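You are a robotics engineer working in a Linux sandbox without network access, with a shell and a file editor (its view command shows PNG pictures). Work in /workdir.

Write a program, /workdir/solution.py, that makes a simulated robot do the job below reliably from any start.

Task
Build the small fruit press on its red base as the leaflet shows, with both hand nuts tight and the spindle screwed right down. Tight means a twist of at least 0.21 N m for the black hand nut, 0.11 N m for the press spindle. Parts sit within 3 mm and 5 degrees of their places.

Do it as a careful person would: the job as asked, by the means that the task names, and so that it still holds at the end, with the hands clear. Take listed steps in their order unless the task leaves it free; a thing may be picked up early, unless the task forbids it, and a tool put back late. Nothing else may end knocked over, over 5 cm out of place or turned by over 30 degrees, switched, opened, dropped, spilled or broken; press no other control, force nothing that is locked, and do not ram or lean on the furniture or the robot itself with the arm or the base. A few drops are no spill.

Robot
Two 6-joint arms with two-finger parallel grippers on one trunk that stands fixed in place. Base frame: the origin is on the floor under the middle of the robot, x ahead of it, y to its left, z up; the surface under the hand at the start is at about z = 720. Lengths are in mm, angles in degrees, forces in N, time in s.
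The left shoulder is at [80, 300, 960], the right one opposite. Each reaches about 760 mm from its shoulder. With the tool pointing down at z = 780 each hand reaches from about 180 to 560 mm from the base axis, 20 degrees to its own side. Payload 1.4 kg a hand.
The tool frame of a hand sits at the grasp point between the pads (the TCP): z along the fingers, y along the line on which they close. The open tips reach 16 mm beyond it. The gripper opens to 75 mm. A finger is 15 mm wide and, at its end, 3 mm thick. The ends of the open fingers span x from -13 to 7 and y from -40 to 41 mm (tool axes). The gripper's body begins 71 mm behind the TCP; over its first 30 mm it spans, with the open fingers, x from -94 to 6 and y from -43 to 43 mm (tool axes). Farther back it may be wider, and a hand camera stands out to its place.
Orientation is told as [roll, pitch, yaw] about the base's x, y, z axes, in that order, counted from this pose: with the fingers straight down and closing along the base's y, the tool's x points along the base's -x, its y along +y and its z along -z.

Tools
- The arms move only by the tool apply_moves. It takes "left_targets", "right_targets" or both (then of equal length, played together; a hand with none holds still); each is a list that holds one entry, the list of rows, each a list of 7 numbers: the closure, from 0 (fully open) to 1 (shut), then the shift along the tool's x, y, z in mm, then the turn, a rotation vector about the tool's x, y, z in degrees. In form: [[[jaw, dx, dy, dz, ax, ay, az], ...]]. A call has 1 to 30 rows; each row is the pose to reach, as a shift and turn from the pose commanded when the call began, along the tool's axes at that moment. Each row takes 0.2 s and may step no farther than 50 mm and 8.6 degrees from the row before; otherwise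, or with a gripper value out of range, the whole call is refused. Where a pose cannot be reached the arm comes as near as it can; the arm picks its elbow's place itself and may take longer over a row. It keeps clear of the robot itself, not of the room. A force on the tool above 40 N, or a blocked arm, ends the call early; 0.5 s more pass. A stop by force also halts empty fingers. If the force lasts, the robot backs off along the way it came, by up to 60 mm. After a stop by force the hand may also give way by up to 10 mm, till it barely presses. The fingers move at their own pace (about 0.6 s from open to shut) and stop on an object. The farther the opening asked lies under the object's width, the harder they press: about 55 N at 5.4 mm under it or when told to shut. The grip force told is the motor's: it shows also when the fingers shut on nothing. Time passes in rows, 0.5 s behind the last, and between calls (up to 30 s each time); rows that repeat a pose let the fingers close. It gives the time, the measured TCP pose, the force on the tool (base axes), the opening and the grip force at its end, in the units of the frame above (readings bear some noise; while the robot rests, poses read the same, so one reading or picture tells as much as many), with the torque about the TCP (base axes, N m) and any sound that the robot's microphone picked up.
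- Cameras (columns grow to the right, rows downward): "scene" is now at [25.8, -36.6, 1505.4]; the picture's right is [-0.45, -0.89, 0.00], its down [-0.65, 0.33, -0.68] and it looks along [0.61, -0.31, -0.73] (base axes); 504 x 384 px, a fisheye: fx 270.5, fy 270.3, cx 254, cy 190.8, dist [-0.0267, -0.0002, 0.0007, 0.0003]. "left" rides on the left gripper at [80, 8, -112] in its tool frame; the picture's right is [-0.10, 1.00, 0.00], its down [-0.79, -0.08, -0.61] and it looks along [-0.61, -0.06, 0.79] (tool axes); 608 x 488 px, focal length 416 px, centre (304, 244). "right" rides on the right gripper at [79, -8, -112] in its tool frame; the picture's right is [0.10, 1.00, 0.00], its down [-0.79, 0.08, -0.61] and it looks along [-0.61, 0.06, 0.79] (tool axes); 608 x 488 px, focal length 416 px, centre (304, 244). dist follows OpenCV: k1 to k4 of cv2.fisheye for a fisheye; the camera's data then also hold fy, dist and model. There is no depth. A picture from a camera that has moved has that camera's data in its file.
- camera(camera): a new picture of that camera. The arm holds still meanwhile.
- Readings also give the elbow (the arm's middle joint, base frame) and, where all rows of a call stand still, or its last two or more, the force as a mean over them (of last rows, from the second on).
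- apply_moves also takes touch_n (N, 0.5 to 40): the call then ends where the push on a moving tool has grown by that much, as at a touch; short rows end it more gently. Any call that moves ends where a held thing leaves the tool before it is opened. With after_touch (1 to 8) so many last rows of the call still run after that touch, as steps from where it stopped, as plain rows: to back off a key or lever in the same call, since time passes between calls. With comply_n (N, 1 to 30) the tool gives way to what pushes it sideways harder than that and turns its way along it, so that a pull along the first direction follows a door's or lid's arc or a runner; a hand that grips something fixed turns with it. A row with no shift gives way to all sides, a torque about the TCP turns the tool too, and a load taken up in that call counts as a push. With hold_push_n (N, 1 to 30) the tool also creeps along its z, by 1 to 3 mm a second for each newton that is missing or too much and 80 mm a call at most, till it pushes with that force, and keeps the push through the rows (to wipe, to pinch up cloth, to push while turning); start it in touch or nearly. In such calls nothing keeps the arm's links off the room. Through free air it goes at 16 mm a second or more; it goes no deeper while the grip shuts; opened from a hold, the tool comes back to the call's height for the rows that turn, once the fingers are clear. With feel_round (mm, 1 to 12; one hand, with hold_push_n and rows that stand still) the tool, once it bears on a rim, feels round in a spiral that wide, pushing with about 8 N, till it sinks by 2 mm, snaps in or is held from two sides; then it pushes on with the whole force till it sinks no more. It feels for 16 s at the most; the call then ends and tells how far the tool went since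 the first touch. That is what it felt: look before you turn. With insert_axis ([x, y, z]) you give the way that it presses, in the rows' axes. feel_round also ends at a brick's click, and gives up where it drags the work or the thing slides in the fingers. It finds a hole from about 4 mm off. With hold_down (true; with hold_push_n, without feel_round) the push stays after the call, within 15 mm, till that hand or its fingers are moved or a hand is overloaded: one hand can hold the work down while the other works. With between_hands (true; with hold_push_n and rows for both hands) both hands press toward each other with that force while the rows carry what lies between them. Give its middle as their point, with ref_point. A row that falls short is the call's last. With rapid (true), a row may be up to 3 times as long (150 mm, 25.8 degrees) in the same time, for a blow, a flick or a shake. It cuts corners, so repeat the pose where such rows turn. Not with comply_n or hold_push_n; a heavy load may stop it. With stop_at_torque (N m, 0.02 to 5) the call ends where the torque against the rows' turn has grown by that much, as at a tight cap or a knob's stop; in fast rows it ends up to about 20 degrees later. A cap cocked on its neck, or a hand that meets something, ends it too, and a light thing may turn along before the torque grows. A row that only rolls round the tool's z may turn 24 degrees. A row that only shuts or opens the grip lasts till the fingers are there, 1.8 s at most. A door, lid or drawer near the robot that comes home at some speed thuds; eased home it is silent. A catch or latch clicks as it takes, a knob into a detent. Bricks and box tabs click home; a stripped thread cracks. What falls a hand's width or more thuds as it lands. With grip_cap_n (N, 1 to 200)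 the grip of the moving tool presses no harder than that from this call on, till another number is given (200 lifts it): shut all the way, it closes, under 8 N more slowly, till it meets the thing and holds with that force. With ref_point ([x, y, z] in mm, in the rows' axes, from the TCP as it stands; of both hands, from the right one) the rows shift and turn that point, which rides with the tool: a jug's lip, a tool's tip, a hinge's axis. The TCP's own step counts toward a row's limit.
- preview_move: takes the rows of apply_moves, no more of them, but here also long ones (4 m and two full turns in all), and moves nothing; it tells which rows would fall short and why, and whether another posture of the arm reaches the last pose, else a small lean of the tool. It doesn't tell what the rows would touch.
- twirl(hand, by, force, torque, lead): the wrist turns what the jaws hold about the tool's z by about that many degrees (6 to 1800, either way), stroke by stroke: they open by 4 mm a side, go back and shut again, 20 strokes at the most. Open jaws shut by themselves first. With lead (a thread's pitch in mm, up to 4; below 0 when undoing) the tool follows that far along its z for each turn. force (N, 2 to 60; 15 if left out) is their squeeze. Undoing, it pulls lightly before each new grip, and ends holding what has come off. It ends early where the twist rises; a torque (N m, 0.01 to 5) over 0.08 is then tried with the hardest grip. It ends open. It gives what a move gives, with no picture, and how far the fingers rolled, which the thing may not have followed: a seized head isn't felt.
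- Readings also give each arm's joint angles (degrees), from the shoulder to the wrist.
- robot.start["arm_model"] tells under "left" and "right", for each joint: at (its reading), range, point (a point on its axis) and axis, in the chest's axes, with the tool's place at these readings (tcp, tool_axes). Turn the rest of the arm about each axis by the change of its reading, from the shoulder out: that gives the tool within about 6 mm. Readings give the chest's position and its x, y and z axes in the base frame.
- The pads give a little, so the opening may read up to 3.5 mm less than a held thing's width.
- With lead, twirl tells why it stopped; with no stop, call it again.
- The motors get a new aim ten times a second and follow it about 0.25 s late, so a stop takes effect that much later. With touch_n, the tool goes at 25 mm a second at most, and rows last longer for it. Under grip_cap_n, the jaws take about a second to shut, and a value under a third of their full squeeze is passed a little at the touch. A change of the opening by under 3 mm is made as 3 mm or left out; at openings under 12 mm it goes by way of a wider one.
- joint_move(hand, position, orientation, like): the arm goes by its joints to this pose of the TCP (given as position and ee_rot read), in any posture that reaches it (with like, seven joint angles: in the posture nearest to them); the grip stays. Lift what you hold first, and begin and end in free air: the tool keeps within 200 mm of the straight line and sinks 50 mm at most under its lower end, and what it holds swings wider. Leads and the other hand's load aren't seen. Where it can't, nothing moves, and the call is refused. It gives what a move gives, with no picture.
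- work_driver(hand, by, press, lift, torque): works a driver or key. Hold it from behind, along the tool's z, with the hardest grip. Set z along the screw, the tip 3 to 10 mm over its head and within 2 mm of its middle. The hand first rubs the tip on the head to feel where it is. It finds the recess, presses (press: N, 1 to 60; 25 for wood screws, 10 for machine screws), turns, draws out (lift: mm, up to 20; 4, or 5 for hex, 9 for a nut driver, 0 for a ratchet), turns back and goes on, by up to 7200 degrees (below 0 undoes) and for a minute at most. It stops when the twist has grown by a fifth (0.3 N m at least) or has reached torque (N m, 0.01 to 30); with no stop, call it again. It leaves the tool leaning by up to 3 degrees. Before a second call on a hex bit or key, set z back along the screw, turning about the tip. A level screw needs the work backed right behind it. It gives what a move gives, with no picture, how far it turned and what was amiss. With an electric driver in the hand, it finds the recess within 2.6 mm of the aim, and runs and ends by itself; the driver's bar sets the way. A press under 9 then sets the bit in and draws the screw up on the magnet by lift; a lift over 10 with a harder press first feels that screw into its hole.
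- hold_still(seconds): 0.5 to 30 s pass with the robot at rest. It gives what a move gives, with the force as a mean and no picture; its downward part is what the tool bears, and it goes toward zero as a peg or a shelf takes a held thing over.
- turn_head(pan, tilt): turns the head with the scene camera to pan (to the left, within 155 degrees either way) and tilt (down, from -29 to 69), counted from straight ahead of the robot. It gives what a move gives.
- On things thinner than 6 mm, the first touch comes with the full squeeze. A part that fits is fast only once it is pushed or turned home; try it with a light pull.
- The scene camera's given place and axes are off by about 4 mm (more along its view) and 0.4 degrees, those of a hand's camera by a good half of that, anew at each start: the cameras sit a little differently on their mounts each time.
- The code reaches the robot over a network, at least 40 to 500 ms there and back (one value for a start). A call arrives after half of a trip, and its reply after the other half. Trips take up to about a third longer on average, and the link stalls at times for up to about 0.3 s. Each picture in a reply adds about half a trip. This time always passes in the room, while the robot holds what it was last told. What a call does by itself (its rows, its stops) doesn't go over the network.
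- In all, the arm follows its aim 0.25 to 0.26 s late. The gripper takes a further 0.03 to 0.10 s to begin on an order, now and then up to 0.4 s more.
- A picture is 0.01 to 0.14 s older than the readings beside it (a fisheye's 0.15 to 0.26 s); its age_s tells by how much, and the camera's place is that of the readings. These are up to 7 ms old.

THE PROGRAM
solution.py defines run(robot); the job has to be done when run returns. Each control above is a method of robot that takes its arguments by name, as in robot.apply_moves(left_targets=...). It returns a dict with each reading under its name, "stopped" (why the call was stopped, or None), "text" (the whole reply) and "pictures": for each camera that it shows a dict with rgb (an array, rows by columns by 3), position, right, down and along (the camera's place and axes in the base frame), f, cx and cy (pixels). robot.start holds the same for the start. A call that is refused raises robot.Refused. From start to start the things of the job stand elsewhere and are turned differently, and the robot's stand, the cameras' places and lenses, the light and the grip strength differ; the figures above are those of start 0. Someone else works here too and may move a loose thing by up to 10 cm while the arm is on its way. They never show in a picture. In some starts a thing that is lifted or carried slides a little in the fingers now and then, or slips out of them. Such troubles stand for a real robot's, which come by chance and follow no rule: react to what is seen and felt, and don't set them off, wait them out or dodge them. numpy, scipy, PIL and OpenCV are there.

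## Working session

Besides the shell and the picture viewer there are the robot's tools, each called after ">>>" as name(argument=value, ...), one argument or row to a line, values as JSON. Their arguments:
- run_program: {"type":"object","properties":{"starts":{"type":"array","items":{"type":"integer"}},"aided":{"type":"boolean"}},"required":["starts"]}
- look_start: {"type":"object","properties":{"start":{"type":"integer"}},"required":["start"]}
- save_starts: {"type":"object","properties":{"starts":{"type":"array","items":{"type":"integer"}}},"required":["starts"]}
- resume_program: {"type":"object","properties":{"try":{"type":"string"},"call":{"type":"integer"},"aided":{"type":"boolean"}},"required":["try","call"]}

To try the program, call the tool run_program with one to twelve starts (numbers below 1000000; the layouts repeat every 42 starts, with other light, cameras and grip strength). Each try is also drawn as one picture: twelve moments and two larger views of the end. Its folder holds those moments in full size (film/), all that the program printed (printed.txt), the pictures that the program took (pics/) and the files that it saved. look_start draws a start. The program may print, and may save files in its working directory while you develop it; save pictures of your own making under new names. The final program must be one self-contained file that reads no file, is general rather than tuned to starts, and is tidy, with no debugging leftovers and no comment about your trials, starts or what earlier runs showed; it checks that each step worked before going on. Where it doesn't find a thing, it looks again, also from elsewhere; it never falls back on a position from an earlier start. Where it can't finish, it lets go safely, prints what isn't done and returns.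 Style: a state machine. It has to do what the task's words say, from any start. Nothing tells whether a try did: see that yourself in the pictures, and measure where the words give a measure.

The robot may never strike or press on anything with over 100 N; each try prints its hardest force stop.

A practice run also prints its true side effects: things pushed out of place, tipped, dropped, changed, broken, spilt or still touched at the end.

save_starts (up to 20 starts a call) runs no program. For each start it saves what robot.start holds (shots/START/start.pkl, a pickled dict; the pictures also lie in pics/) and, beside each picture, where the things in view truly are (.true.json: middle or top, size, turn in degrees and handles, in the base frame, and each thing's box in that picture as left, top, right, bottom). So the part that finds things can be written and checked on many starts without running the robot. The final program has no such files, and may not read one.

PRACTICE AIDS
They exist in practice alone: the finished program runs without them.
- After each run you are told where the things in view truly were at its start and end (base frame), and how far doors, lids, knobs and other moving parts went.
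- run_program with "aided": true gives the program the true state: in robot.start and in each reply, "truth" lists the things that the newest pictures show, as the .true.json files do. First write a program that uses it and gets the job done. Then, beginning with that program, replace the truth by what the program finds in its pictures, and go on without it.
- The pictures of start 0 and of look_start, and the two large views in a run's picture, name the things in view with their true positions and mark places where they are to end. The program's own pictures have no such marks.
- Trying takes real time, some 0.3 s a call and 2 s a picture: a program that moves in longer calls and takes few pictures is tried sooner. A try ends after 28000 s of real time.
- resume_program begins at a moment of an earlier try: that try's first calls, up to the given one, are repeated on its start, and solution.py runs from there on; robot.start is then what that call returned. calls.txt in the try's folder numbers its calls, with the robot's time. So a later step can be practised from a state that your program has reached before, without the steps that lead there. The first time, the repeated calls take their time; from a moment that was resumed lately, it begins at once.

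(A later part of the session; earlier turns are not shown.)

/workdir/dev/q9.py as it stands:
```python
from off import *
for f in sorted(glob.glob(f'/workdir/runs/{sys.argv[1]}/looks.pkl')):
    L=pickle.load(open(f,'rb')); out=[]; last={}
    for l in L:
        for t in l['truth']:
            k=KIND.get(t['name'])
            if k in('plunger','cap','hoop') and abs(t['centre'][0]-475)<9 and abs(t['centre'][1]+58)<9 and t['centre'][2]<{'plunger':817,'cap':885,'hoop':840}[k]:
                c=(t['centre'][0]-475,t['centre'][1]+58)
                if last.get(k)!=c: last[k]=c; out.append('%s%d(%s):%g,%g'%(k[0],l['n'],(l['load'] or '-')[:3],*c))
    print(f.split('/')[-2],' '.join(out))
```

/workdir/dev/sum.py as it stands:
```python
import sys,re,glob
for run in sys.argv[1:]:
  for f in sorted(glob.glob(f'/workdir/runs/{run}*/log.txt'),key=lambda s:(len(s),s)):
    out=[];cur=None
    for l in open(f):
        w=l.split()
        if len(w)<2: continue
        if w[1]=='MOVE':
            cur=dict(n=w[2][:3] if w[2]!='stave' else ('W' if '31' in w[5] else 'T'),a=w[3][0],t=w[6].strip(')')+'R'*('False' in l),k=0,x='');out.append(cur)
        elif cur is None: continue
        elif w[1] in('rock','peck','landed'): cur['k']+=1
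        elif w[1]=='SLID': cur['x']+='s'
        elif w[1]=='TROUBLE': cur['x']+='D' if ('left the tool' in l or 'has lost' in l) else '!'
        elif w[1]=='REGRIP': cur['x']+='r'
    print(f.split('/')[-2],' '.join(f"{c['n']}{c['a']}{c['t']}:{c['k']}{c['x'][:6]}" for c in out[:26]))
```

>>> run_program(
  starts=[50,51,52,53,54,55],
  aided=true,
)

```text
start 50: the program ran to its end; ended at 1806 s after 880 calls; force stops 0; side effects: none; picture: runs/039_start50/film.png
truly, at the start (base frame, mm): brass thrust cap middle [330.0, 208.0, 733.0], turned -90.0 degrees; oak stave middle [380.0, 118.0, 778.0], turned -1.0 degrees; oak stave middle [423.0, 117.0, 778.0], turned -1.0 degrees; iron hoop middle [413.0, -363.0, 730.0], turned -92.0 degrees; oak stave middle [466.0, 116.0, 778.0], turned -1.0 degrees; oak stave middle [509.0, 115.0, 778.0], turned -1.0 degrees; wooden plunger middle [597.0, -364.0, 789.0], turned -95.0 degrees; oak stave middle [442.0, -231.0, 778.0], turned 3.0 degrees; oak stave middle [485.0, -229.0, 778.0], turned 3.0 degrees; oak stave middle [552.0, 114.0, 778.0], turned -1.0 degrees; oak stave middle [528.0, -227.0, 778.0], turned 3.0 degrees; oak stave middle [571.0, -225.0, 778.0], turned 3.0 degrees; oak stave middle [399.0, -233.0, 778.0], turned 3.0 degrees; red crossbar middle [332.0, -109.0, 729.0], turned -89.0 degrees; black hand nut middle [390.0, 196.0, 736.0], turned -90.0 degrees; black hand nut middle [448.0, 221.0, 736.0], turned -90.0 degrees
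truly, at the end (base frame, mm): oak stave middle [423.0, -21.0, 796.0], turned -36.0 degrees; oak stave middle [527.0, -96.0, 796.0], turned -36.0 degrees; iron hoop middle [475.0, -57.0, 838.0], turned -62.0 degrees; oak stave middle [423.0, -96.0, 796.0], turned 36.0 degrees; wooden plunger middle [476.0, -58.0, 815.0], turned -52.0 degrees; oak stave middle [411.0, -58.0, 796.0], turned 0.0 degrees; oak stave middle [527.0, -21.0, 796.0], turned 36.0 degrees; oak stave middle [495.0, -119.0, 796.0], turned -72.0 degrees; red crossbar middle [475.0, -58.0, 904.0], turned -90.0 degrees; black hand nut middle [475.0, 47.0, 923.0], turned -72.0 degrees; black hand nut middle [475.0, -163.0, 923.0], turned -127.0 degrees; press spindle middle [475.0, -58.0, 928.0], turned -87.0 degrees; stem thermometer middle [398.0, -614.0, 762.0], turned -90.0 degrees; yellow heater middle [388.0, -532.0, 742.0], turned -90.0 degrees; incubator parts board middle [388.0, -602.0, 743.0], turned -90.0 degrees; blue filler stopper middle [356.0, -682.0, 736.0], turned -90.0 degrees
The press is built.
left 0 troubles 0

start 51: the program ran to its end; ended at 1865 s after 932 calls; force stops 0; side effects: none; picture: runs/039_start51/film.png
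truly, at the start (base frame, mm): brass thrust cap middle [372.0, 214.0, 733.0], turned -90.0 degrees; oak stave middle [366.0, 123.0, 778.0], turned 0.0 degrees; oak stave middle [409.0, 123.0, 778.0], turned 0.0 degrees; iron hoop middle [373.0, -399.0, 730.0], turned -91.0 degrees; oak stave middle [452.0, 122.0, 778.0], turned 0.0 degrees; oak stave middle [495.0, 122.0, 778.0], turned 0.0 degrees; wooden plunger middle [582.0, -363.0, 789.0], turned -76.0 degrees; oak stave middle [432.0, -235.0, 778.0], turned -4.0 degrees; oak stave middle [475.0, -238.0, 778.0], turned -4.0 degrees; oak stave middle [538.0, 122.0, 778.0], turned 0.0 degrees; oak stave middle [518.0, -242.0, 778.0], turned -4.0 degrees; oak stave middle [561.0, -245.0, 778.0], turned -4.0 degrees; oak stave middle [389.0, -232.0, 778.0], turned -4.0 degrees; red crossbar middle [309.0, -98.0, 729.0], turned -91.0 degrees; black hand nut middle [432.0, 202.0, 736.0], turned -90.0 degrees; black hand nut middle [490.0, 226.0, 736.0], turned -90.0 degrees
truly, at the end (base frame, mm): oak stave middle [423.0, -20.0, 796.0], turned -36.0 degrees; oak stave middle [527.0, -96.0, 796.0], turned -36.0 degrees; iron hoop middle [474.0, -58.0, 838.0], turned -49.0 degrees; oak stave middle [424.0, -96.0, 796.0], turned 36.0 degrees; wooden plunger middle [476.0, -58.0, 815.0], turned -35.0 degrees; oak stave middle [526.0, -21.0, 796.0], turned 36.0 degrees; oak stave middle [411.0, -58.0, 796.0], turned 0.0 degrees; oak stave middle [495.0, -119.0, 796.0], turned -72.0 degrees; red crossbar middle [474.0, -59.0, 904.0], turned -90.0 degrees; black hand nut middle [475.0, 47.0, 923.0], turned -85.0 degrees; black hand nut middle [475.0, -163.0, 923.0], turned -126.0 degrees; press spindle middle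 [474.0, -59.0, 928.0], turned -98.0 degrees; stem thermometer middle [398.0, -614.0, 762.0], turned -90.0 degrees; yellow heater middle [388.0, -532.0, 742.0], turned -90.0 degrees; incubator parts board middle [388.0, -602.0, 743.0], turned -90.0 degrees; blue filler stopper middle [356.0, -682.0, 736.0], turned -90.0 degrees
The press is built.
left 0 troubles 0

start 52: the program ran to its end; ended at 2018 s after 876 calls; force stops 0; side effects: none; picture: runs/039_start52/film.png
truly, at the start (base frame, mm): brass thrust cap middle [334.0, 216.0, 733.0], turned -80.0 degrees; oak stave middle [390.0, 112.0, 778.0], turned -1.0 degrees; oak stave middle [433.0, 112.0, 778.0], turned -1.0 degrees; iron hoop middle [366.0, -391.0, 730.0], turned -86.0 degrees; oak stave middle [476.0, 111.0, 778.0], turned -1.0 degrees; oak stave middle [519.0, 111.0, 778.0], turned -1.0 degrees; wooden plunger middle [564.0, -387.0, 789.0], turned -82.0 degrees; oak stave middle [415.0, -250.0, 778.0], turned 0.0 degrees; oak stave middle [458.0, -250.0, 778.0], turned 0.0 degrees; oak stave middle [562.0, 110.0, 778.0], turned -1.0 degrees; oak stave middle [501.0, -250.0, 778.0], turned 0.0 degrees; oak stave middle [544.0, -250.0, 778.0], turned 0.0 degrees; oak stave middle [372.0, -251.0, 778.0], turned 0.0 degrees; red crossbar middle [318.0, 21.0, 729.0], turned -86.0 degrees; black hand nut middle [395.0, 215.0, 736.0], turned -80.0 degrees; black hand nut middle [448.0, 248.0, 736.0], turned -80.0 degrees
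truly, at the end (base frame, mm): oak stave middle [526.0, -96.0, 796.0], turned -36.0 degrees; oak stave middle [494.0, -119.0, 796.0], turned -72.0 degrees; iron hoop middle [475.0, -58.0, 838.0], turned -42.0 degrees; oak stave middle [423.0, -96.0, 796.0], turned 36.0 degrees; wooden plunger middle [475.0, -58.0, 815.0], turned -42.0 degrees; oak stave middle [526.0, -20.0, 796.0], turned 36.0 degrees; oak stave middle [411.0, -58.0, 796.0], turned -1.0 degrees; oak stave middle [423.0, -21.0, 796.0], turned -36.0 degrees; red crossbar middle [474.0, -59.0, 904.0], turned -90.0 degrees; black hand nut middle [475.0, -163.0, 923.0], turned -105.0 degrees; black hand nut middle [475.0, 47.0, 923.0], turned -74.0 degrees; press spindle middle [474.0, -59.0, 928.0], turned -91.0 degrees; stem thermometer middle [398.0, -614.0, 762.0], turned -90.0 degrees; yellow heater middle [388.0, -532.0, 742.0], turned -90.0 degrees; incubator parts board middle [388.0, -602.0, 743.0], turned -90.0 degrees; blue filler stopper middle [356.0, -682.0, 736.0], turned -90.0 degrees
The press is built.
left 0 troubles 0

start 53: the program ran to its end; ended at 1942 s after 967 calls; force stops 0; side effects: none; picture: runs/039_start53/film.png
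truly, at the start (base frame, mm): brass thrust cap middle [435.0, 240.0, 733.0], turned -92.0 degrees; oak stave middle [423.0, 111.0, 778.0], turned 4.0 degrees; oak stave middle [466.0, 114.0, 778.0], turned 4.0 degrees; iron hoop middle [391.0, -383.0, 730.0], turned -93.0 degrees; oak stave middle [509.0, 116.0, 778.0], turned 4.0 degrees; oak stave middle [552.0, 119.0, 778.0], turned 4.0 degrees; wooden plunger middle [542.0, -409.0, 789.0], turned -87.0 degrees; oak stave middle [387.0, -232.0, 778.0], turned -7.0 degrees; oak stave middle [430.0, -237.0, 778.0], turned -7.0 degrees; oak stave middle [595.0, 122.0, 778.0], turned 4.0 degrees; oak stave middle [472.0, -243.0, 778.0], turned -7.0 degrees; oak stave middle [515.0, -248.0, 778.0], turned -7.0 degrees; oak stave middle [344.0, -226.0, 778.0], turned -7.0 degrees; red crossbar middle [325.0, 3.0, 729.0], turned -91.0 degrees; black hand nut middle [494.0, 225.0, 736.0], turned -92.0 degrees; black hand nut middle [553.0, 247.0, 736.0], turned -92.0 degrees
truly, at the end (base frame, mm): oak stave middle [526.0, -96.0, 796.0], turned -36.0 degrees; iron hoop middle [475.0, -59.0, 838.0], turned -50.0 degrees; oak stave middle [423.0, -96.0, 796.0], turned 36.0 degrees; oak stave middle [411.0, -58.0, 796.0], turned 0.0 degrees; wooden plunger middle [474.0, -57.0, 815.0], turned -34.0 degrees; oak stave middle [526.0, -20.0, 796.0], turned 36.0 degrees; oak stave middle [423.0, -21.0, 796.0], turned -36.0 degrees; oak stave middle [495.0, -119.0, 796.0], turned -72.0 degrees; red crossbar middle [475.0, -59.0, 904.0], turned -90.0 degrees; black hand nut middle [475.0, 47.0, 923.0], turned -85.0 degrees; black hand nut middle [475.0, -163.0, 923.0], turned -145.0 degrees; press spindle middle [475.0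, -59.0, 928.0], turned -91.0 degrees; stem thermometer middle [398.0, -614.0, 762.0], turned -90.0 degrees; yellow heater middle [388.0, -532.0, 742.0], turned -90.0 degrees; incubator parts board middle [388.0, -602.0, 743.0], turned -90.0 degrees; blue filler stopper middle [356.0, -682.0, 736.0], turned -90.0 degrees
The press is built.
left 0 troubles 0

start 54: the program ran to its end; ended at 2263 s after 1020 calls; force stops 0; side effects: none; picture: runs/039_start54/film.png
truly, at the start (base frame, mm): brass thrust cap middle [367.0, 210.0, 733.0], turned -79.0 degrees; oak stave middle [381.0, 108.0, 778.0], turned 1.0 degrees; oak stave middle [424.0, 109.0, 778.0], turned 1.0 degrees; iron hoop middle [375.0, -381.0, 730.0], turned -98.0 degrees; oak stave middle [467.0, 110.0, 778.0], turned 1.0 degrees; oak stave middle [510.0, 110.0, 778.0], turned 1.0 degrees; wooden plunger middle [632.0, -374.0, 789.0], turned -72.0 degrees; oak stave middle [448.0, -243.0, 778.0], turned -4.0 degrees; oak stave middle [491.0, -246.0, 778.0], turned -4.0 degrees; oak stave middle [553.0, 111.0, 778.0], turned 1.0 degrees; oak stave middle [534.0, -249.0, 778.0], turned -4.0 degrees; oak stave middle [577.0, -252.0, 778.0], turned -4.0 degrees; oak stave middle [406.0, -241.0, 778.0], turned -4.0 degrees; red crossbar middle [336.0, -60.0, 729.0], turned -96.0 degrees; black hand nut middle [428.0, 209.0, 736.0], turned -79.0 degrees; black hand nut middle [480.0, 244.0, 736.0], turned -79.0 degrees
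truly, at the end (base frame, mm): oak stave middle [527.0, -96.0, 796.0], turned -36.0 degrees; iron hoop middle [476.0, -59.0, 838.0], turned -51.0 degrees; oak stave middle [423.0, -96.0, 796.0], turned 36.0 degrees; oak stave middle [423.0, -20.0, 796.0], turned -36.0 degrees; wooden plunger middle [475.0, -58.0, 815.0], turned -30.0 degrees; oak stave middle [526.0, -21.0, 796.0], turned 36.0 degrees; oak stave middle [411.0, -58.0, 796.0], turned 0.0 degrees; oak stave middle [495.0, -119.0, 796.0], turned -72.0 degrees; red crossbar middle [475.0, -58.0, 904.0], turned -90.0 degrees; black hand nut middle [475.0, -163.0, 923.0], turned -98.0 degrees; black hand nut middle [475.0, 47.0, 923.0], turned -78.0 degrees; press spindle middle [475.0, -58.0, 928.0], turned -85.0 degrees; stem thermometer middle [398.0, -614.0, 762.0], turned -90.0 degrees; yellow heater middle [388.0, -532.0, 742.0], turned -90.0 degrees; incubator parts board middle [388.0, -602.0, 743.0], turned -90.0 degrees; blue filler stopper middle [356.0, -682.0, 736.0], turned -90.0 degrees
The press is built.
left 0 troubles 1

start 55: the program ran to its end; ended at 1772 s after 884 calls; force stops 0; side effects: none; picture: runs/039_start55/film.png
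truly, at the start (base frame, mm): brass thrust cap middle [368.0, 221.0, 733.0], turned -92.0 degrees; oak stave middle [389.0, 125.0, 778.0], turned -5.0 degrees; oak stave middle [432.0, 121.0, 778.0], turned -5.0 degrees; iron hoop middle [424.0, -367.0, 730.0], turned -98.0 degrees; oak stave middle [474.0, 118.0, 778.0], turned -5.0 degrees; oak stave middle [517.0, 114.0, 778.0], turned -5.0 degrees; wooden plunger middle [623.0, -369.0, 789.0], turned -69.0 degrees; oak stave middle [464.0, -228.0, 778.0], turned 0.0 degrees; oak stave middle [507.0, -228.0, 778.0], turned 0.0 degrees; oak stave middle [560.0, 110.0, 778.0], turned -5.0 degrees; oak stave middle [550.0, -228.0, 778.0], turned 0.0 degrees; oak stave middle [593.0, -227.0, 778.0], turned 0.0 degrees; oak stave middle [421.0, -229.0, 778.0], turned 0.0 degrees; red crossbar middle [310.0, 15.0, 729.0], turned -96.0 degrees; black hand nut middle [427.0, 207.0, 736.0], turned -92.0 degrees; black hand nut middle [486.0, 229.0, 736.0], turned -92.0 degrees
truly, at the end (base frame, mm): oak stave middle [423.0, -96.0, 796.0], turned 36.0 degrees; iron hoop middle [474.0, -59.0, 838.0], turned -64.0 degrees; oak stave middle [423.0, -20.0, 796.0], turned -36.0 degrees; oak stave middle [495.0, -119.0, 796.0], turned -72.0 degrees; wooden plunger middle [475.0, -58.0, 815.0], turned -24.0 degrees; oak stave middle [527.0, -20.0, 796.0], turned 35.0 degrees; oak stave middle [411.0, -58.0, 796.0], turned 0.0 degrees; oak stave middle [527.0, -96.0, 796.0], turned -36.0 degrees; red crossbar middle [475.0, -59.0, 904.0], turned -90.0 degrees; black hand nut middle [475.0, 47.0, 923.0], turned -63.0 degrees; black hand nut middle [475.0, -163.0, 923.0], turned -100.0 degrees; press spindle middle [475.0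, -59.0, 928.0], turned -81.0 degrees; stem thermometer middle [398.0, -614.0, 762.0], turned -90.0 degrees; yellow heater middle [388.0, -532.0, 742.0], turned -90.0 degrees; incubator parts board middle [388.0, -602.0, 743.0], turned -90.0 degrees; blue filler stopper middle [356.0, -682.0, 736.0], turned -90.0 degrees
The press is built.
left 0 troubles 0
```

```bash
cd /workdir && python3 dev/sum.py 039; for s in 50 51 52 53 54 55; do echo == $s; grep -hE "OFFSET|NUDGE|nudge|TROUBLE|SLID|REGRIP" runs/039_start$s/log.txt runs/039_start$s/printed.txt 2>/dev/null | cut -c1-170; done; cd dev; python3 q9.py '039*'; ls ../runs/039_start50 | head -40
```

```text
039_start50 Wr30:1 Wr35:1 Tl40:1 Wr5:1 Wl30:1 Wr30:1 Wr30:1 Tr10:1 Tr25:1 Tl30:1 hoor15:1 plur25:1 capr30:1 cror30:1 nutl25:1 nutl20:0 nutr30:2 spil45:1
039_start51 Wr30:1 Wr35:1 Wr40:1 Wr5:1 Wl25:1 Wr30:1 Wr30:1 Tr10:1 Tr25:2 Tl30:1 hoor15:2 plur20:1 capl30:1 cror30:1 nutl25:1 nutl20:0 nutr15:1 spil45:1
039_start52 Wr30:1 Wr35:1 Tl40:1 Wr10:1s Wl25:1 Wr35:4 Wr35:1s Wl45:1 Tr20:1 Tl30:1 hoor15:2 plur25:1 capl30:1 cror35:1 nutl25:1 nutr40:1 spil45:1
039_start53 Wr30:1 Wr35:1 Tl40:1 Wr5:1 Wl25:1 Wr30:1 Wr30:4s Wl45:1 Tr20:1 Tl30:1 hoor15:3 plur25:1s capl30:1 cror35:1 nutl25:1 nutl20:0 nutr20:3 spil40:1
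039_start54 Wr30:1 Wr35:1 Tl40:3s!r Tr40:2 Wr10:1 Wl30:0sr Wl30:1s Wr30:1 Wr35:2 Tr10:1 Tr30:1 Tl30:1 hoor15:1 plur30:1 capr35:1 cror35:2 nutl30:6s nutr40:1 spil45:1s
039_start55 Wr30:1 Wr35:1 Tr40:1 Wr10:1 Wl25:1 Wr35:4 Wr35:1 Wl45:1 Wl20:1 Tl30:1 hoor15:1s plur30:1 capl30:1 cror35:2 nutl25:1 nutl20:0 nutr35:1 spil45:1
== 50
909 OFFSET hoop [-0.5   0.83 -0.  ] 0
969 OFFSET plunger [-1.11 -3.47  0.  ] 0
970 NUDGE plunger right 3.19 15 312
977   nudge err [-0.03  0.17 -0.07 -0.13  0.2   0.39]
978   nudged [-0.2  -0.11 -0.85 -0.1   0.2   0.13] 29.0 [0.2 0.4 0.2]
982 OFFSET plunger [-0.72  0.05  0.  ] 1
1024 OFFSET cap [-2.02 -0.29  0.  ] 0
1025 NUDGE cap right 7.87 30 72
1033   nudge err [-0.09  0.16 -0.29 -0.07  0.1  -0.05]
1033   nudged [-0.95  0.27 -1.75  0.07  0.01  0.21] 30.9 [-0.2  0.7 -1. ]
1037 OFFSET cap [1.45 0.13 0.  ] 1
== 51
948 OFFSET hoop [-1.14 -0.2  -0.  ] 0
1016 OFFSET plunger [-2.6  -1.73  0.  ] 0
1017 NUDGE plunger right 2.36 0 264
1023   nudge err [ 0.18 -0.41 -0.21  0.16 -0.06  0.12]
1024   nudged [ 0.18  0.32  0.43 -0.04 -0.05  0.08] 29.0 [ 1.   0.2 -0.4]
1029 OFFSET plunger [-1.84 -0.72 -0.  ] 1
1030 NUDGE plunger right 2.86 0 252
1035   nudge err [ 0.2  -0.18 -0.3   0.18  0.11 -0.04]
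1036   nudged [ 0.49  0.22 -0.28  0.08  0.21 -0.04] 29.0 [0.7 1.3 0. ]
1041 OFFSET plunger [-0.87 -1.11 -0.  ] 2
1098 OFFSET cap [-2.54 -0.33  0.  ] 0
1099 NUDGE cap right 8.2 25 132
1111   nudge err [ 0.35 -1.71  0.59  0.07  0.13 -0.14]
1112   nudged [ 0.63 -1.3   0.72 -0.15  0.24  0.02] 31.1 [-0.9 -1.   0. ]
1117 OFFSET cap [1.53 0.64 0.  ] 1
1118 NUDGE cap left 7.87 35 324
1129   nudge err [-0.83  0.3  -0.19 -0.04 -0.04 -0.17]
1130   nudged [-1.44  0.75  0.23 -0.1  -0.24  0.02] 30.7 [ 1.  -0.2  0.9]
1137 OFFSET cap [0.69 0.32 0.  ] 2
== 52
473 SLID
708 SLID
1023 OFFSET hoop [-0.23  0.5  -0.  ] 0
1083 OFFSET plunger [-2.33 -2.37  0.  ] 0
1084 NUDGE plunger right -0.27 15 288
1093   nudge err [-0.4  -0.54  1.99  0.18 -0.3   0.  ]
1094   nudged [ 0.12 -0.46  1.43  0.11 -0.2   0.1 ] 28.8 [-1.1 -1.   0.6]
1101 OFFSET plunger [-0.28  0.53 -0.  ] 1
1157 OFFSET cap [-1.7   1.96  0.  ] 0
1158 NUDGE cap right 9.14 20 84
1169   nudge err [-0.34 -0.3  -0.24  0.13 -0.23  0.05]
1170   nudged [ 1.12 -0.39  2.03  0.16  0.07  0.13] 30.8 [1.5 0.6 0.3]
1175 OFFSET cap [-0.16 -0.33  0.  ] 1
== 53
595 SLID
975 OFFSET hoop [-0.9  -1.45 -0.  ] 0
977 NUDGE hoop left 8.55 25 288
989   nudge err [1.36 0.3  0.93 0.13 0.24 0.19]
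990   nudged [1.05 0.05 0.9  0.19 0.04 0.1 ] 16.3 [ 2.4 -1.5  0.5]
996 OFFSET hoop [ 0.48 -0.28 -0.  ] 1
1044 SLID
1059 OFFSET plunger [ 2.05 -0.54  0.  ] 0
1060 NUDGE plunger right 2.89 15 36
1067   nudge err [-0.1  -0.04  1.14  0.   -0.17 -0.06]
1068   nudged [ 0.83  0.12  1.61  0.01  0.03 -0.03] 29.1 [ 0.2  0.5 -0.1]
1072 OFFSET plunger [-2.57  1.06  0.  ] 1
1073 NUDGE plunger right 3.14 15 36
1079   nudge err [-0.16 -1.06 -0.03  0.17 -0.27 -0.01]
1080   nudged [-0.52 -0.2  -0.45  0.16  0.02 -0.05] 29.1 [2.3 1.5 0.7]
1085 OFFSET plunger [ 0.41 -0.01 -0.  ] 2
1139 OFFSET cap [-0.9   0.85  0.  ] 0
== 54
407 SLID
466 TROUBLE the stave does not go in
469 REGRIP
703 SLID
703 REGRIP
757 SLID
1173 OFFSET hoop [-0.37  3.69 -0.  ] 0
1174 NUDGE hoop right 4.67 40 336
1181   nudge err [ 1.77  0.01  0.1   0.05  0.09 -0.21]
1182   nudged [ 0.92  0.14 -0.36  0.07 -0.   -0.07] 16.5 [-0.3 -0.2 -1. ]
1186 OFFSET hoop [-0.07 -0.71 -0.  ] 1
1242 OFFSET plunger [-0.51 -1.63 -0.  ] 0
1243 NUDGE plunger right 3.11 15 312
1250   nudge err [-0.48  0.02 -0.5  -0.11  0.02  0.02]
1251   nudged [-0.75 -0.87 -0.47  0.19 -0.09  0.03] 28.9 [0.3 0.4 0.3]
1255 OFFSET plunger [-0.68 -0.95  0.  ] 1
1299 OFFSET cap [-1.09 -2.87 -0.  ] 0
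1300 NUDGE cap right 8.26 25 300
1308   nudge err [-0.14  0.57 -0.73 -0.13 -0.19  0.25]
1309   nudged [-0.13  0.31 -0.61 -0.01 -0.19  0.29] 30.8 [1.6 1.2 1.8]
1313 OFFSET cap [0.46 0.72 0.  ] 1
1401 SLID
2195 SLID
== 55
890 SLID
935 OFFSET hoop [-1.11 -0.93 -0.  ] 0
999 OFFSET plunger [-1.51 -0.74  0.  ] 0
999 NUDGE plunger left -0.94 30 264
1011   nudge err [-2.09  1.8  -0.97 -0.13 -0.41  0.03]
1012   nudged [-0.96  1.5  -0.24 -0.23 -0.32  0.03] 29.1 [ 0.1  0.8 -1.1]
1016 OFFSET plunger [0.48 1.25 0.  ] 1
1064 OFFSET cap [-1.17  2.39  0.  ] 0
1065 NUDGE cap right 9.37 20 72
1075   nudge err [-1.45 -0.76 -2.05  0.08 -0.25  0.07]
1076   nudged [-2.09 -0.74 -2.17  0.07 -0.45  0.07] 30.7 [ 0.9  1.  -0.5]
1080 OFFSET cap [-0.28 -0.    0.  ] 1
039_start50 h398(-):0,1 p422(-):-1,-3 p431(-):0,0 c453(-):-2,0 p453(-):-2,0 c463(-):2,0 p463(-):1,0
039_start51 h415(-):-1,0 p446(-):-2,-2 p455(-):-2,-1 p464(-):-1,-1 c489(-):-3,-1 p489(-):-3,0 c503(-):2,0 p503(-):1,0 c514(-):1,0
039_start52 h428(-):0,0 p454(-):-2,-2 p465(-):0,0 c490(-):-2,2 p490(-):-2,2 c503(-):0,-1 p503(-):0,0
039_start53 h444(-):-1,-2 h457(-):0,-1 p482(-):2,0 p493(-):-2,1 p504(-):0,0 c531(-):-1,0 p531(-):-1,1
039_start54 h496(-):0,4 h507(-):1,-1 p532(-):-1,-2 p542(-):0,-1 c567(-):-1,-3 p567(-):-1,-3 c578(-):0,1 p578(-):0,0
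039_start55 h416(-):-1,-1 p443(-):-1,0 p456(-):1,0 c480(-):-1,2 p480(-):-1,2 c492(-):0,0 p492(-):0,0
cal.pkl
calls.txt
crank.pkl
f001_stave.jpg
f002_stave.jpg
f003_load.jpg
f004_load.jpg
f005_stave.jpg
f006_stave.jpg
f007_stave.jpg
f008_load.jpg
f009_load.jpg
f010_stave.jpg
f011_stave.jpg
f012_stave.jpg
f013_load.jpg
f014_load.jpg
f015_stave.jpg
f016_stave.jpg
f017_stave.jpg
f018_load.jpg
f019_load.jpg
f020_stave.jpg
f021_stave.jpg
f022_stave.jpg
f023_load.jpg
f024_load.jpg
f025_stave.jpg
f026_stave.jpg
f027_stave.jpg
f028_load.jpg
f029_load.jpg
f030_stave.jpg
f031_stave.jpg
f032_stave.jpg
f033_load.jpg
f034_load.jpg
f035_stave.jpg
f036_stave.jpg
f037_stave.jpg
```

```bash
cd /workdir && cat src/a_geom.py src/b_shape.py src/c_parts.py
```

```text
import contextlib
import itertools

import cv2
import numpy as np
from scipy.ndimage import maximum_filter
from scipy.optimize import linear_sum_assignment
from scipy.spatial import ConvexHull
from scipy.spatial.transform import Rotation

# ---------------------------------------------------------------- rigid motions (mm, degrees)

X, Y, Z = np.eye(3)
DOWNWARD = np.diag([-1.0, 1.0, -1.0])


def unit(v):
    return v / np.maximum(np.linalg.norm(v, axis=-1, keepdims=True), 1e-12)


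def rot(vector):
    return cv2.Rodrigues(np.radians(np.asarray(vector, float)))[0]


def rotvec(matrix):
    return Rotation.from_matrix(matrix[:3, :3]).as_rotvec(degrees=True)


def pose(position=(0, 0, 0), rotation=None):
    frame = np.eye(4)
    frame[:3, 3] = position
    if rotation is not None:
        frame[:3, :3] = rotation
    return frame


def upright(x, y, z, yaw=0.0):
    return pose((x, y, z), rot(Z * yaw))


def twist(vector):
    """The motion given by a shift and a rotation vector."""
    return pose(vector[:3], rot(vector[3:6]))


def untwist(frame):
    return np.r_[frame[:3, 3], rotvec(frame)]


def inv(frame):
    return pose(-frame[:3, :3].T @ frame[:3, 3], frame[:3, :3].T)


def carry(frame, points):
    return np.asarray(points, float) @ frame[:3, :3].T + frame[:3, 3]


def shifted(frame, vector):
    return pose(frame[:3, 3] + vector, frame[:3, :3])


def turned(frame, vector, point):
    """The frame after a turn about a point of the frame it is given in."""
    return pose(point, rot(vector)) @ pose(-np.asarray(point, float)) @ frame


def yaw_of(frame):
    return np.degrees(np.arctan2(frame[1, 0], frame[0, 0]))


def lean_of(frame):
    return np.degrees(np.arccos(np.clip(frame[2, 2], -1, 1)))


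def wrap(angle, period=360.0):
    return (angle + period / 2) % period - period / 2


def compass(angles):
    angles = np.radians(angles)
    return np.stack([np.cos(angles), np.sin(angles), np.zeros_like(angles)], -1)


# ---------------------------------------------------------------- shapes

ANY = np.zeros(3)
LIGHTER = unit(np.ones(3))
DARKER = -LIGHTER


class Shape:
    """Edge samples to be found in pictures, and convex solids that hide things and may be hit.

    Each sample has a tangent, a direction towards its own face, and the tint by which that face
    differs from what lies across the edge. A sample with a radius lies on a rod's outline.
    """

    def __init__(self):
        self.points, self.tangents, self.sides, self.tints = (np.zeros((0, 3)) for _ in range(4))
        self.radii = np.zeros(0)
        self.solids = []

    def add(self, points, tangents, sides, tint, radius=0.0):
        for name, value in zip(("points", "tangents", "sides", "tints"), (points, tangents, sides, tint)):
            setattr(self, name, np.vstack([getattr(self, name), np.broadcast_to(value, points.shape)]))
        self.radii = np.r_[self.radii, np.full(len(points), radius)]

    def line(self, a, b, side, tint, count, radius=0.0):
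        a, b = np.asarray(a, float), np.asarray(b, float)
        share = (np.arange(count)[:, None] + 0.75) / (count + 0.5)
        self.add(a + share * (b - a), unit(b - a), side, tint, radius)

    def rectangle(self, frame, half_x, half_y, tint, counts, inside=True):
        """The four edges of a rectangle; counts are the samples along x and along y."""
        for sign in (1, -1):
            way = -sign if inside else sign
            ends = carry(frame, [(-half_x, sign * half_y, 0), (half_x, sign * half_y, 0)])
            self.line(*ends, way * frame[:3, 1], tint, counts[0])
            ends = carry(frame, [(sign * half_x, -half_y, 0), (sign * half_x, half_y, 0)])
            self.line(*ends, way * frame[:3, 0], tint, counts[1])

    def circle(self, centre, radius, tint, count, inside=True, axes=np.eye(3)):
        out = compass((np.arange(count) + 0.5) * 360 / count) @ axes.T
        self.add(np.asarray(centre, float) + radius * out, np.cross(axes[:, 2], out), -out if inside else out, tint)

    def outline(self, a, b, radius, tint, count):
        for sign in (1, -1):
            self.line(a, b, ANY, tint, count, sign * radius)

    def hull(self, corners):
        corners = np.asarray(corners, float)
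        planes = np.unique(np.round(ConvexHull(corners).equations, 4), axis=0)
        middle = corners.mean(0)
        self.solids.append((planes, middle, np.linalg.norm(corners - middle, axis=1).max()))

    def box(self, frame, half_x, half_y, low, high):
        self.hull(carry(frame, list(itertools.product((-half_x, half_x), (-half_y, half_y), (low, high)))))

    def drum(self, x, y, radius, low, high):
        ring = radius * compass(np.arange(0, 360, 22.5)) + (x, y, 0)
        self.hull(np.vstack([ring + low * Z, ring + high * Z]))

    def tube(self, inner, outer, low, high):
        for angle in range(0, 360, 15):
            ends = compass(np.array([angle, angle + 15.0]))
            self.hull([r * e + z * Z for r in (inner * 1.009, outer) for e in ends for z in (low, high)])

    def capsule(self, a, b, radius):
        ball = radius * unit(np.array([way for way in itertools.product((-1.0, 0, 1), repeat=3) if any(way)]))
        self.hull(np.vstack([a + ball, b + ball]))

    def cover(self, points, eye, margin=-0.25):
        """How far along the way from each point to the eye this shape's surface lies; 0 if the way is free."""
        shares = np.zeros(len(points))
        rays = eye - points
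        ways = unit(rays)
        for planes, middle, radius in self.solids:
            near = np.flatnonzero(np.linalg.norm(np.cross(ways, middle - eye), axis=1) < radius + max(margin, 0))
            if len(near):
                height = points[near] @ planes[:, :3].T + planes[:, 3] - margin
                rate = rays[near] @ planes[:, :3].T
                cut = -height / np.where(np.abs(rate) < 1e-9, 1e-9, rate)
                enter = np.where(rate <= -1e-9, cut, 0).max(1)
                leave = np.minimum(np.where(rate > -1e-9, cut, 1).min(1), 1)
                shares[near] = np.maximum(shares[near], leave * (np.maximum(enter, 0) < leave))
        return shares

    def distance(self, points, beyond=40.0):
        """A lower bound of each point's distance from the shape, negative inside it."""
        least = np.full(len(points), beyond)
        for planes, middle, radius in self.solids:
            near = np.flatnonzero(((points - middle) ** 2).sum(1) < (radius + beyond) ** 2)
            if len(near):
                least[near] = np.minimum(least[near], (points[near] @ planes[:, :3].T + planes[:, 3]).max(1))
        return least

    @property
    def middle(self):
        return (self.points.min(0) + self.points.max(0)) / 2

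    def seen_from(self, eye):
        """The samples and their sides, with the rods' outlines as they lie for this eye."""
        points, sides = self.points.copy(), self.sides.copy()
        rods = self.radii != 0
        axis, radius = self.tangents[rods], self.radii[rods, None]
        toward = eye - points[rods]
        toward -= axis * (toward * axis).sum(1, keepdims=True)
        share = np.minimum(np.abs(radius) / np.linalg.norm(toward, axis=1, keepdims=True), 0.99)
        out = np.sign(radius) * np.cross(axis, unit(toward)) * np.sqrt(1 - share ** 2) + unit(toward) * share
        points[rods] += np.abs(radius) * out
        sides[rods] = -out
        return points, sides


# ---------------------------------------------------------------- the kit (each frame at the part's foot)

TABLE = 720.0
FLOOR = 26.0
POCKET_RADIUS = 64.0
POST = 105.0
SHOULDER = 175.0
STEM_TOP = 129.3
BAR_HEIGHT = 18.0
HANDLE = 63.0
SLOT_STEP = 43.0
SLOTS = [pose((SLOT_STEP * slot, 0, 8)) for slot in range(-2, 3)]


def make_base():
    shape = Shape()
    for angle in range(0, 360, 36):
        frame = upright(0, 0, 0, angle)
        out, along = frame[:3, 0], frame[:3, 1]
        for radius, way in ((54.3, 1), (56.5, -1), (71.55, 1), (73.6, -1)):
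            shape.line(*carry(frame, [(radius, -15, 49.2), (radius, 15, 49.2)]), way * out, LIGHTER, 7)
        shape.line(*carry(frame, [(54.65, -15, 25.05), (54.65, 15, 25.05)]), Z, DARKER, 5)
        for sign, (width, way) in itertools.product((1, -1), ((15.7, 1), (18.35, -1))):
            ends = carry(frame, [(59, sign * width, 47), (70, sign * width, 47)])
            shape.line(*ends, sign * way * along, LIGHTER, 3)
        for sign in (1, -1):
            shape.box(frame @ pose((POCKET_RADIUS, sign * 17.0, 0)), 9, 1.33, 20, 47)
            shape.box(frame @ pose((POCKET_RADIUS + sign * 8.6, 0, 0)), 1.05, 15.6, 20, 49.2)
    shape.circle((0, 0, 37.15), 89, ANY, 72)
    shape.circle((0, 0, 37.15), 84.7, LIGHTER, 72, inside=False)
    shape.tube(84.7, 89, 18, 37.15)
    shape.box(pose((-97, 0, 0)), 11.5, 12.5, 18, 35.5)
    shape.rectangle(pose((0, 0, 18.15)), 94.55, 124.05, ANY, (16, 20))
    shape.box(np.eye(4), 94.55, 124.05, 0, 18.15)
    for y in (POST, -POST):
        shape.outline((0, y, 28), (0, y, 172), 8.67, DARKER, 22)
        shape.circle((0, y, 174.05), 8.67, DARKER, 12)
        shape.outline((0, y, 178), (0, y, 198), 4.95, ANY, 5)
        shape.circle((0, y, 200.45), 4.95, ANY, 8)
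        shape.drum(0, y, 8.67, 18, 174.05)
        shape.drum(0, y, 4.95, 174.05, 200.45)
    return shape


def make_stave():
    shape = Shape()
    for a, b in itertools.product((1, -1), repeat=2):
        shape.line((a * 5.9, b * 15.45, 0), (a * 5.9, b * 15.45, 94.6), ANY, ANY, 20)
        shape.line((a * 5.9, b * 15.45, 94.6), (a * 3.1, b * 15.45, 100), ANY, ANY, 4)
    for a in (1, -1):
        for x, z in ((5.9, 94.6), (3.1, 100), (5.9, 0)):
            shape.line((a * x, -15.45, z), (a * x, 15.45, z), ANY, ANY, 7)
        for x, z in ((3.1, 100), (5.9, 0)):
            shape.line((-x, a * 15.45, z), (x, a * 15.45, z), ANY, ANY, 4)
    shape.hull([(a * x, b * 15.45, z) for a in (1, -1) for b in (1, -1) for x, z in ((5.9, 0), (5.9, 94.6), (3.1, 100))])
    return shape


def make_rack():
    shape = Shape()
    ends = [-105] + [SLOT_STEP * slot + side * 6.5 for slot in range(-2, 3) for side in (-1, 1)] + [105]
    for low, high in zip(ends[::2], ends[1::2]):
        block = pose(((low + high) / 2, 0, 26))
        shape.rectangle(block, (high - low) / 2, 21, LIGHTER, (4, 6))
        shape.box(block, (high - low) / 2, 21, -18, 0)
    shape.box(np.eye(4), 105, 22, 0, 8)
    return shape


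def make_full_rack():
    shape, stave = make_rack(), make_stave()
    for slot in SLOTS:
        shape.add(carry(slot, stave.points), stave.tangents, stave.sides, ANY)
        shape.box(slot, 5.9, 15.45, 0, 97)
    return shape


def make_hoop():
    shape = Shape()
    shape.circle((0, 0, 20), 76.5, DARKER, 60)
    shape.circle((0, 0, 0), 76.5, ANY, 60)
    shape.circle((0, 0, 20), 60.8, ANY, 60, inside=False)
    shape.circle((0, 0, 0), 74, ANY, 60, inside=False)
    shape.tube(60.8, 76.5, 15, 20)
    shape.tube(73.8, 76.5, 0, 20)
    return shape


def make_plunger():
    shape = Shape()
    for radius, z, count in ((52, 2.5, 40), (52, 15.6, 40), (50, 17.7, 40), (13.9, 17.7, 16), (13.9, STEM_TOP, 20),
                             (6.2, STEM_TOP, 12), (4.8, 139, 12)):
        shape.circle((0, 0, z), radius, ANY, count)
    shape.outline((0, 0, 18), (0, 0, STEM_TOP), 13.9, ANY, 24)
    shape.outline((0, 0, STEM_TOP), (0, 0, 137.5), 6.2, ANY, 3)
    shape.drum(0, 0, 52, 0, 15.6)
    shape.drum(0, 0, 13.9, 15.6, STEM_TOP)
    shape.drum(0, 0, 6.2, STEM_TOP, 137.5)
    return shape


def make_cap():
    shape = Shape()
    shape.circle((0, 0, 0), 15, ANY, 32)
    shape.circle((0, 0, 0), 6.8, ANY, 20)
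    shape.circle((0, 0, 14), 14.1, ANY, 32)
    shape.outline((0, 0, 0), (0, 0, 13), 15, ANY, 5)
    shape.drum(0, 0, 15, 0, 13.2)
    return shape


def make_bar():
    shape = Shape()
    shape.rectangle(pose((0, 0, BAR_HEIGHT)), 122, 16.85, ANY, (40, 8))
    shape.rectangle(pose(0.8 * Z), 122, 16.85, ANY, (40, 8))
    for x, radius in ((POST, 5.45), (-POST, 5.45), (0, 6.45)):
        shape.circle((x, 0, BAR_HEIGHT), radius, DARKER, 16)
    shape.box(np.eye(4), 122, 17, 0, BAR_HEIGHT)
    return shape


def make_nut():
    shape = Shape()
    shape.circle((0, 0, 6), 16, ANY, 32)
    shape.circle((0, 0, 20), 15.9, ANY, 32)
    shape.circle((0, 0, 20), 5.1, ANY, 16)
    shape.circle((0, 0, 0), 5.1, ANY, 16)
    shape.circle((0, 0, 0), 11, ANY, 24)
    shape.outline((0, 0, 6), (0, 0, 20), 16, DARKER, 5)
    shape.drum(0, 0, 16, 6, 20)
    shape.drum(0, 0, 11, 0, 6)
    return shape


def make_spindle():
    shape = Shape()
    for radius, z, count in ((5.5, 0.8, 12), (13.75, 53.55, 24), (13.6, 71.45, 24)):
        shape.circle((0, 0, z), radius, ANY, count)
    shape.outline((0, 0, 53.55), (0, 0, 71.45), 13.75, DARKER, 6)
    shape.outline((0, 0, 3), (0, 0, 53.55), 5.9, ANY, 12)
    for sign in (1, -1):
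        shape.outline((sign * 14, 0, HANDLE), (sign * 34.5, 0, HANDLE), 5.4, DARKER, 8)
        shape.circle((sign * 36.2, 0, HANDLE), 4.9, DARKER, 14, axes=rot(90 * Y))
    shape.drum(0, 0, 13.7, 53.55, 71.45)
    shape.drum(0, 0, 5.6, 0.8, 53.55)
    shape.hull([(x, 5.1 * y, HANDLE + 5.1 * z) for y, z, _ in compass(np.arange(0, 360, 30)) for x in (-36.2, 36.2)])
    return shape


def make_holder():
    shape = Shape()
    shape.drum(0, 0, 16, 0, 25)
    return shape


def make_fingers(opening):
    """The fingers' outline, as the hand's own camera sees it, in the tool's frame."""
    shape = Shape()
    for sign in (1, -1):
        tip, knee, root, back_tip, back_root = (
            (x, sign * (opening / 2 + y), z) for x, y, z in
            ((6.3, 2.4, 15), (6.3, 7.45, -12.67), (6.3, 22.26, -48), (-9.5, 0.5, 15), (-47, 1.75, -33)))
        shape.line(tip, knee, -sign * Y, DARKER, 10)
        shape.line(knee, root, -sign * Y, DARKER, 14)
        shape.line(back_tip, back_root, sign * Y, DARKER, 14)
    return shape


def finger_sections(opening):
    """For each finger, the corners of its cross-sections from the tip back."""
    sections = ((15.5, -8.5, 2.4), (-12.7, -31, 7.5), (-48, -64, 22.3), (-64, -74, 23))
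    return np.array([[[(x, sign * (opening / 2 + y), z) for x, y in ((6.3, 0), (6.3, thick), (back, thick), (back, 0))]
                      for z, back, thick in sections] for sign in (1, -1)])


def make_gripper(opening):
    shape = Shape()
    for finger in finger_sections(opening):
        shape.hull(finger[:2].reshape(-1, 3))
        shape.hull(finger[1:].reshape(-1, 3))
    shape.box(pose((-42, 0, 0)), 52, 45, -100, -60)
    return shape


def make_hand(opening):
    """The gripper with its wrist and its camera."""
    shape = make_gripper(opening)
    shape.capsule((-44, 0, -115), (-44, 0, -170), 42)
    shape.capsule((0, 0, -130), (84, 0, -118), 20)
    return shape
```

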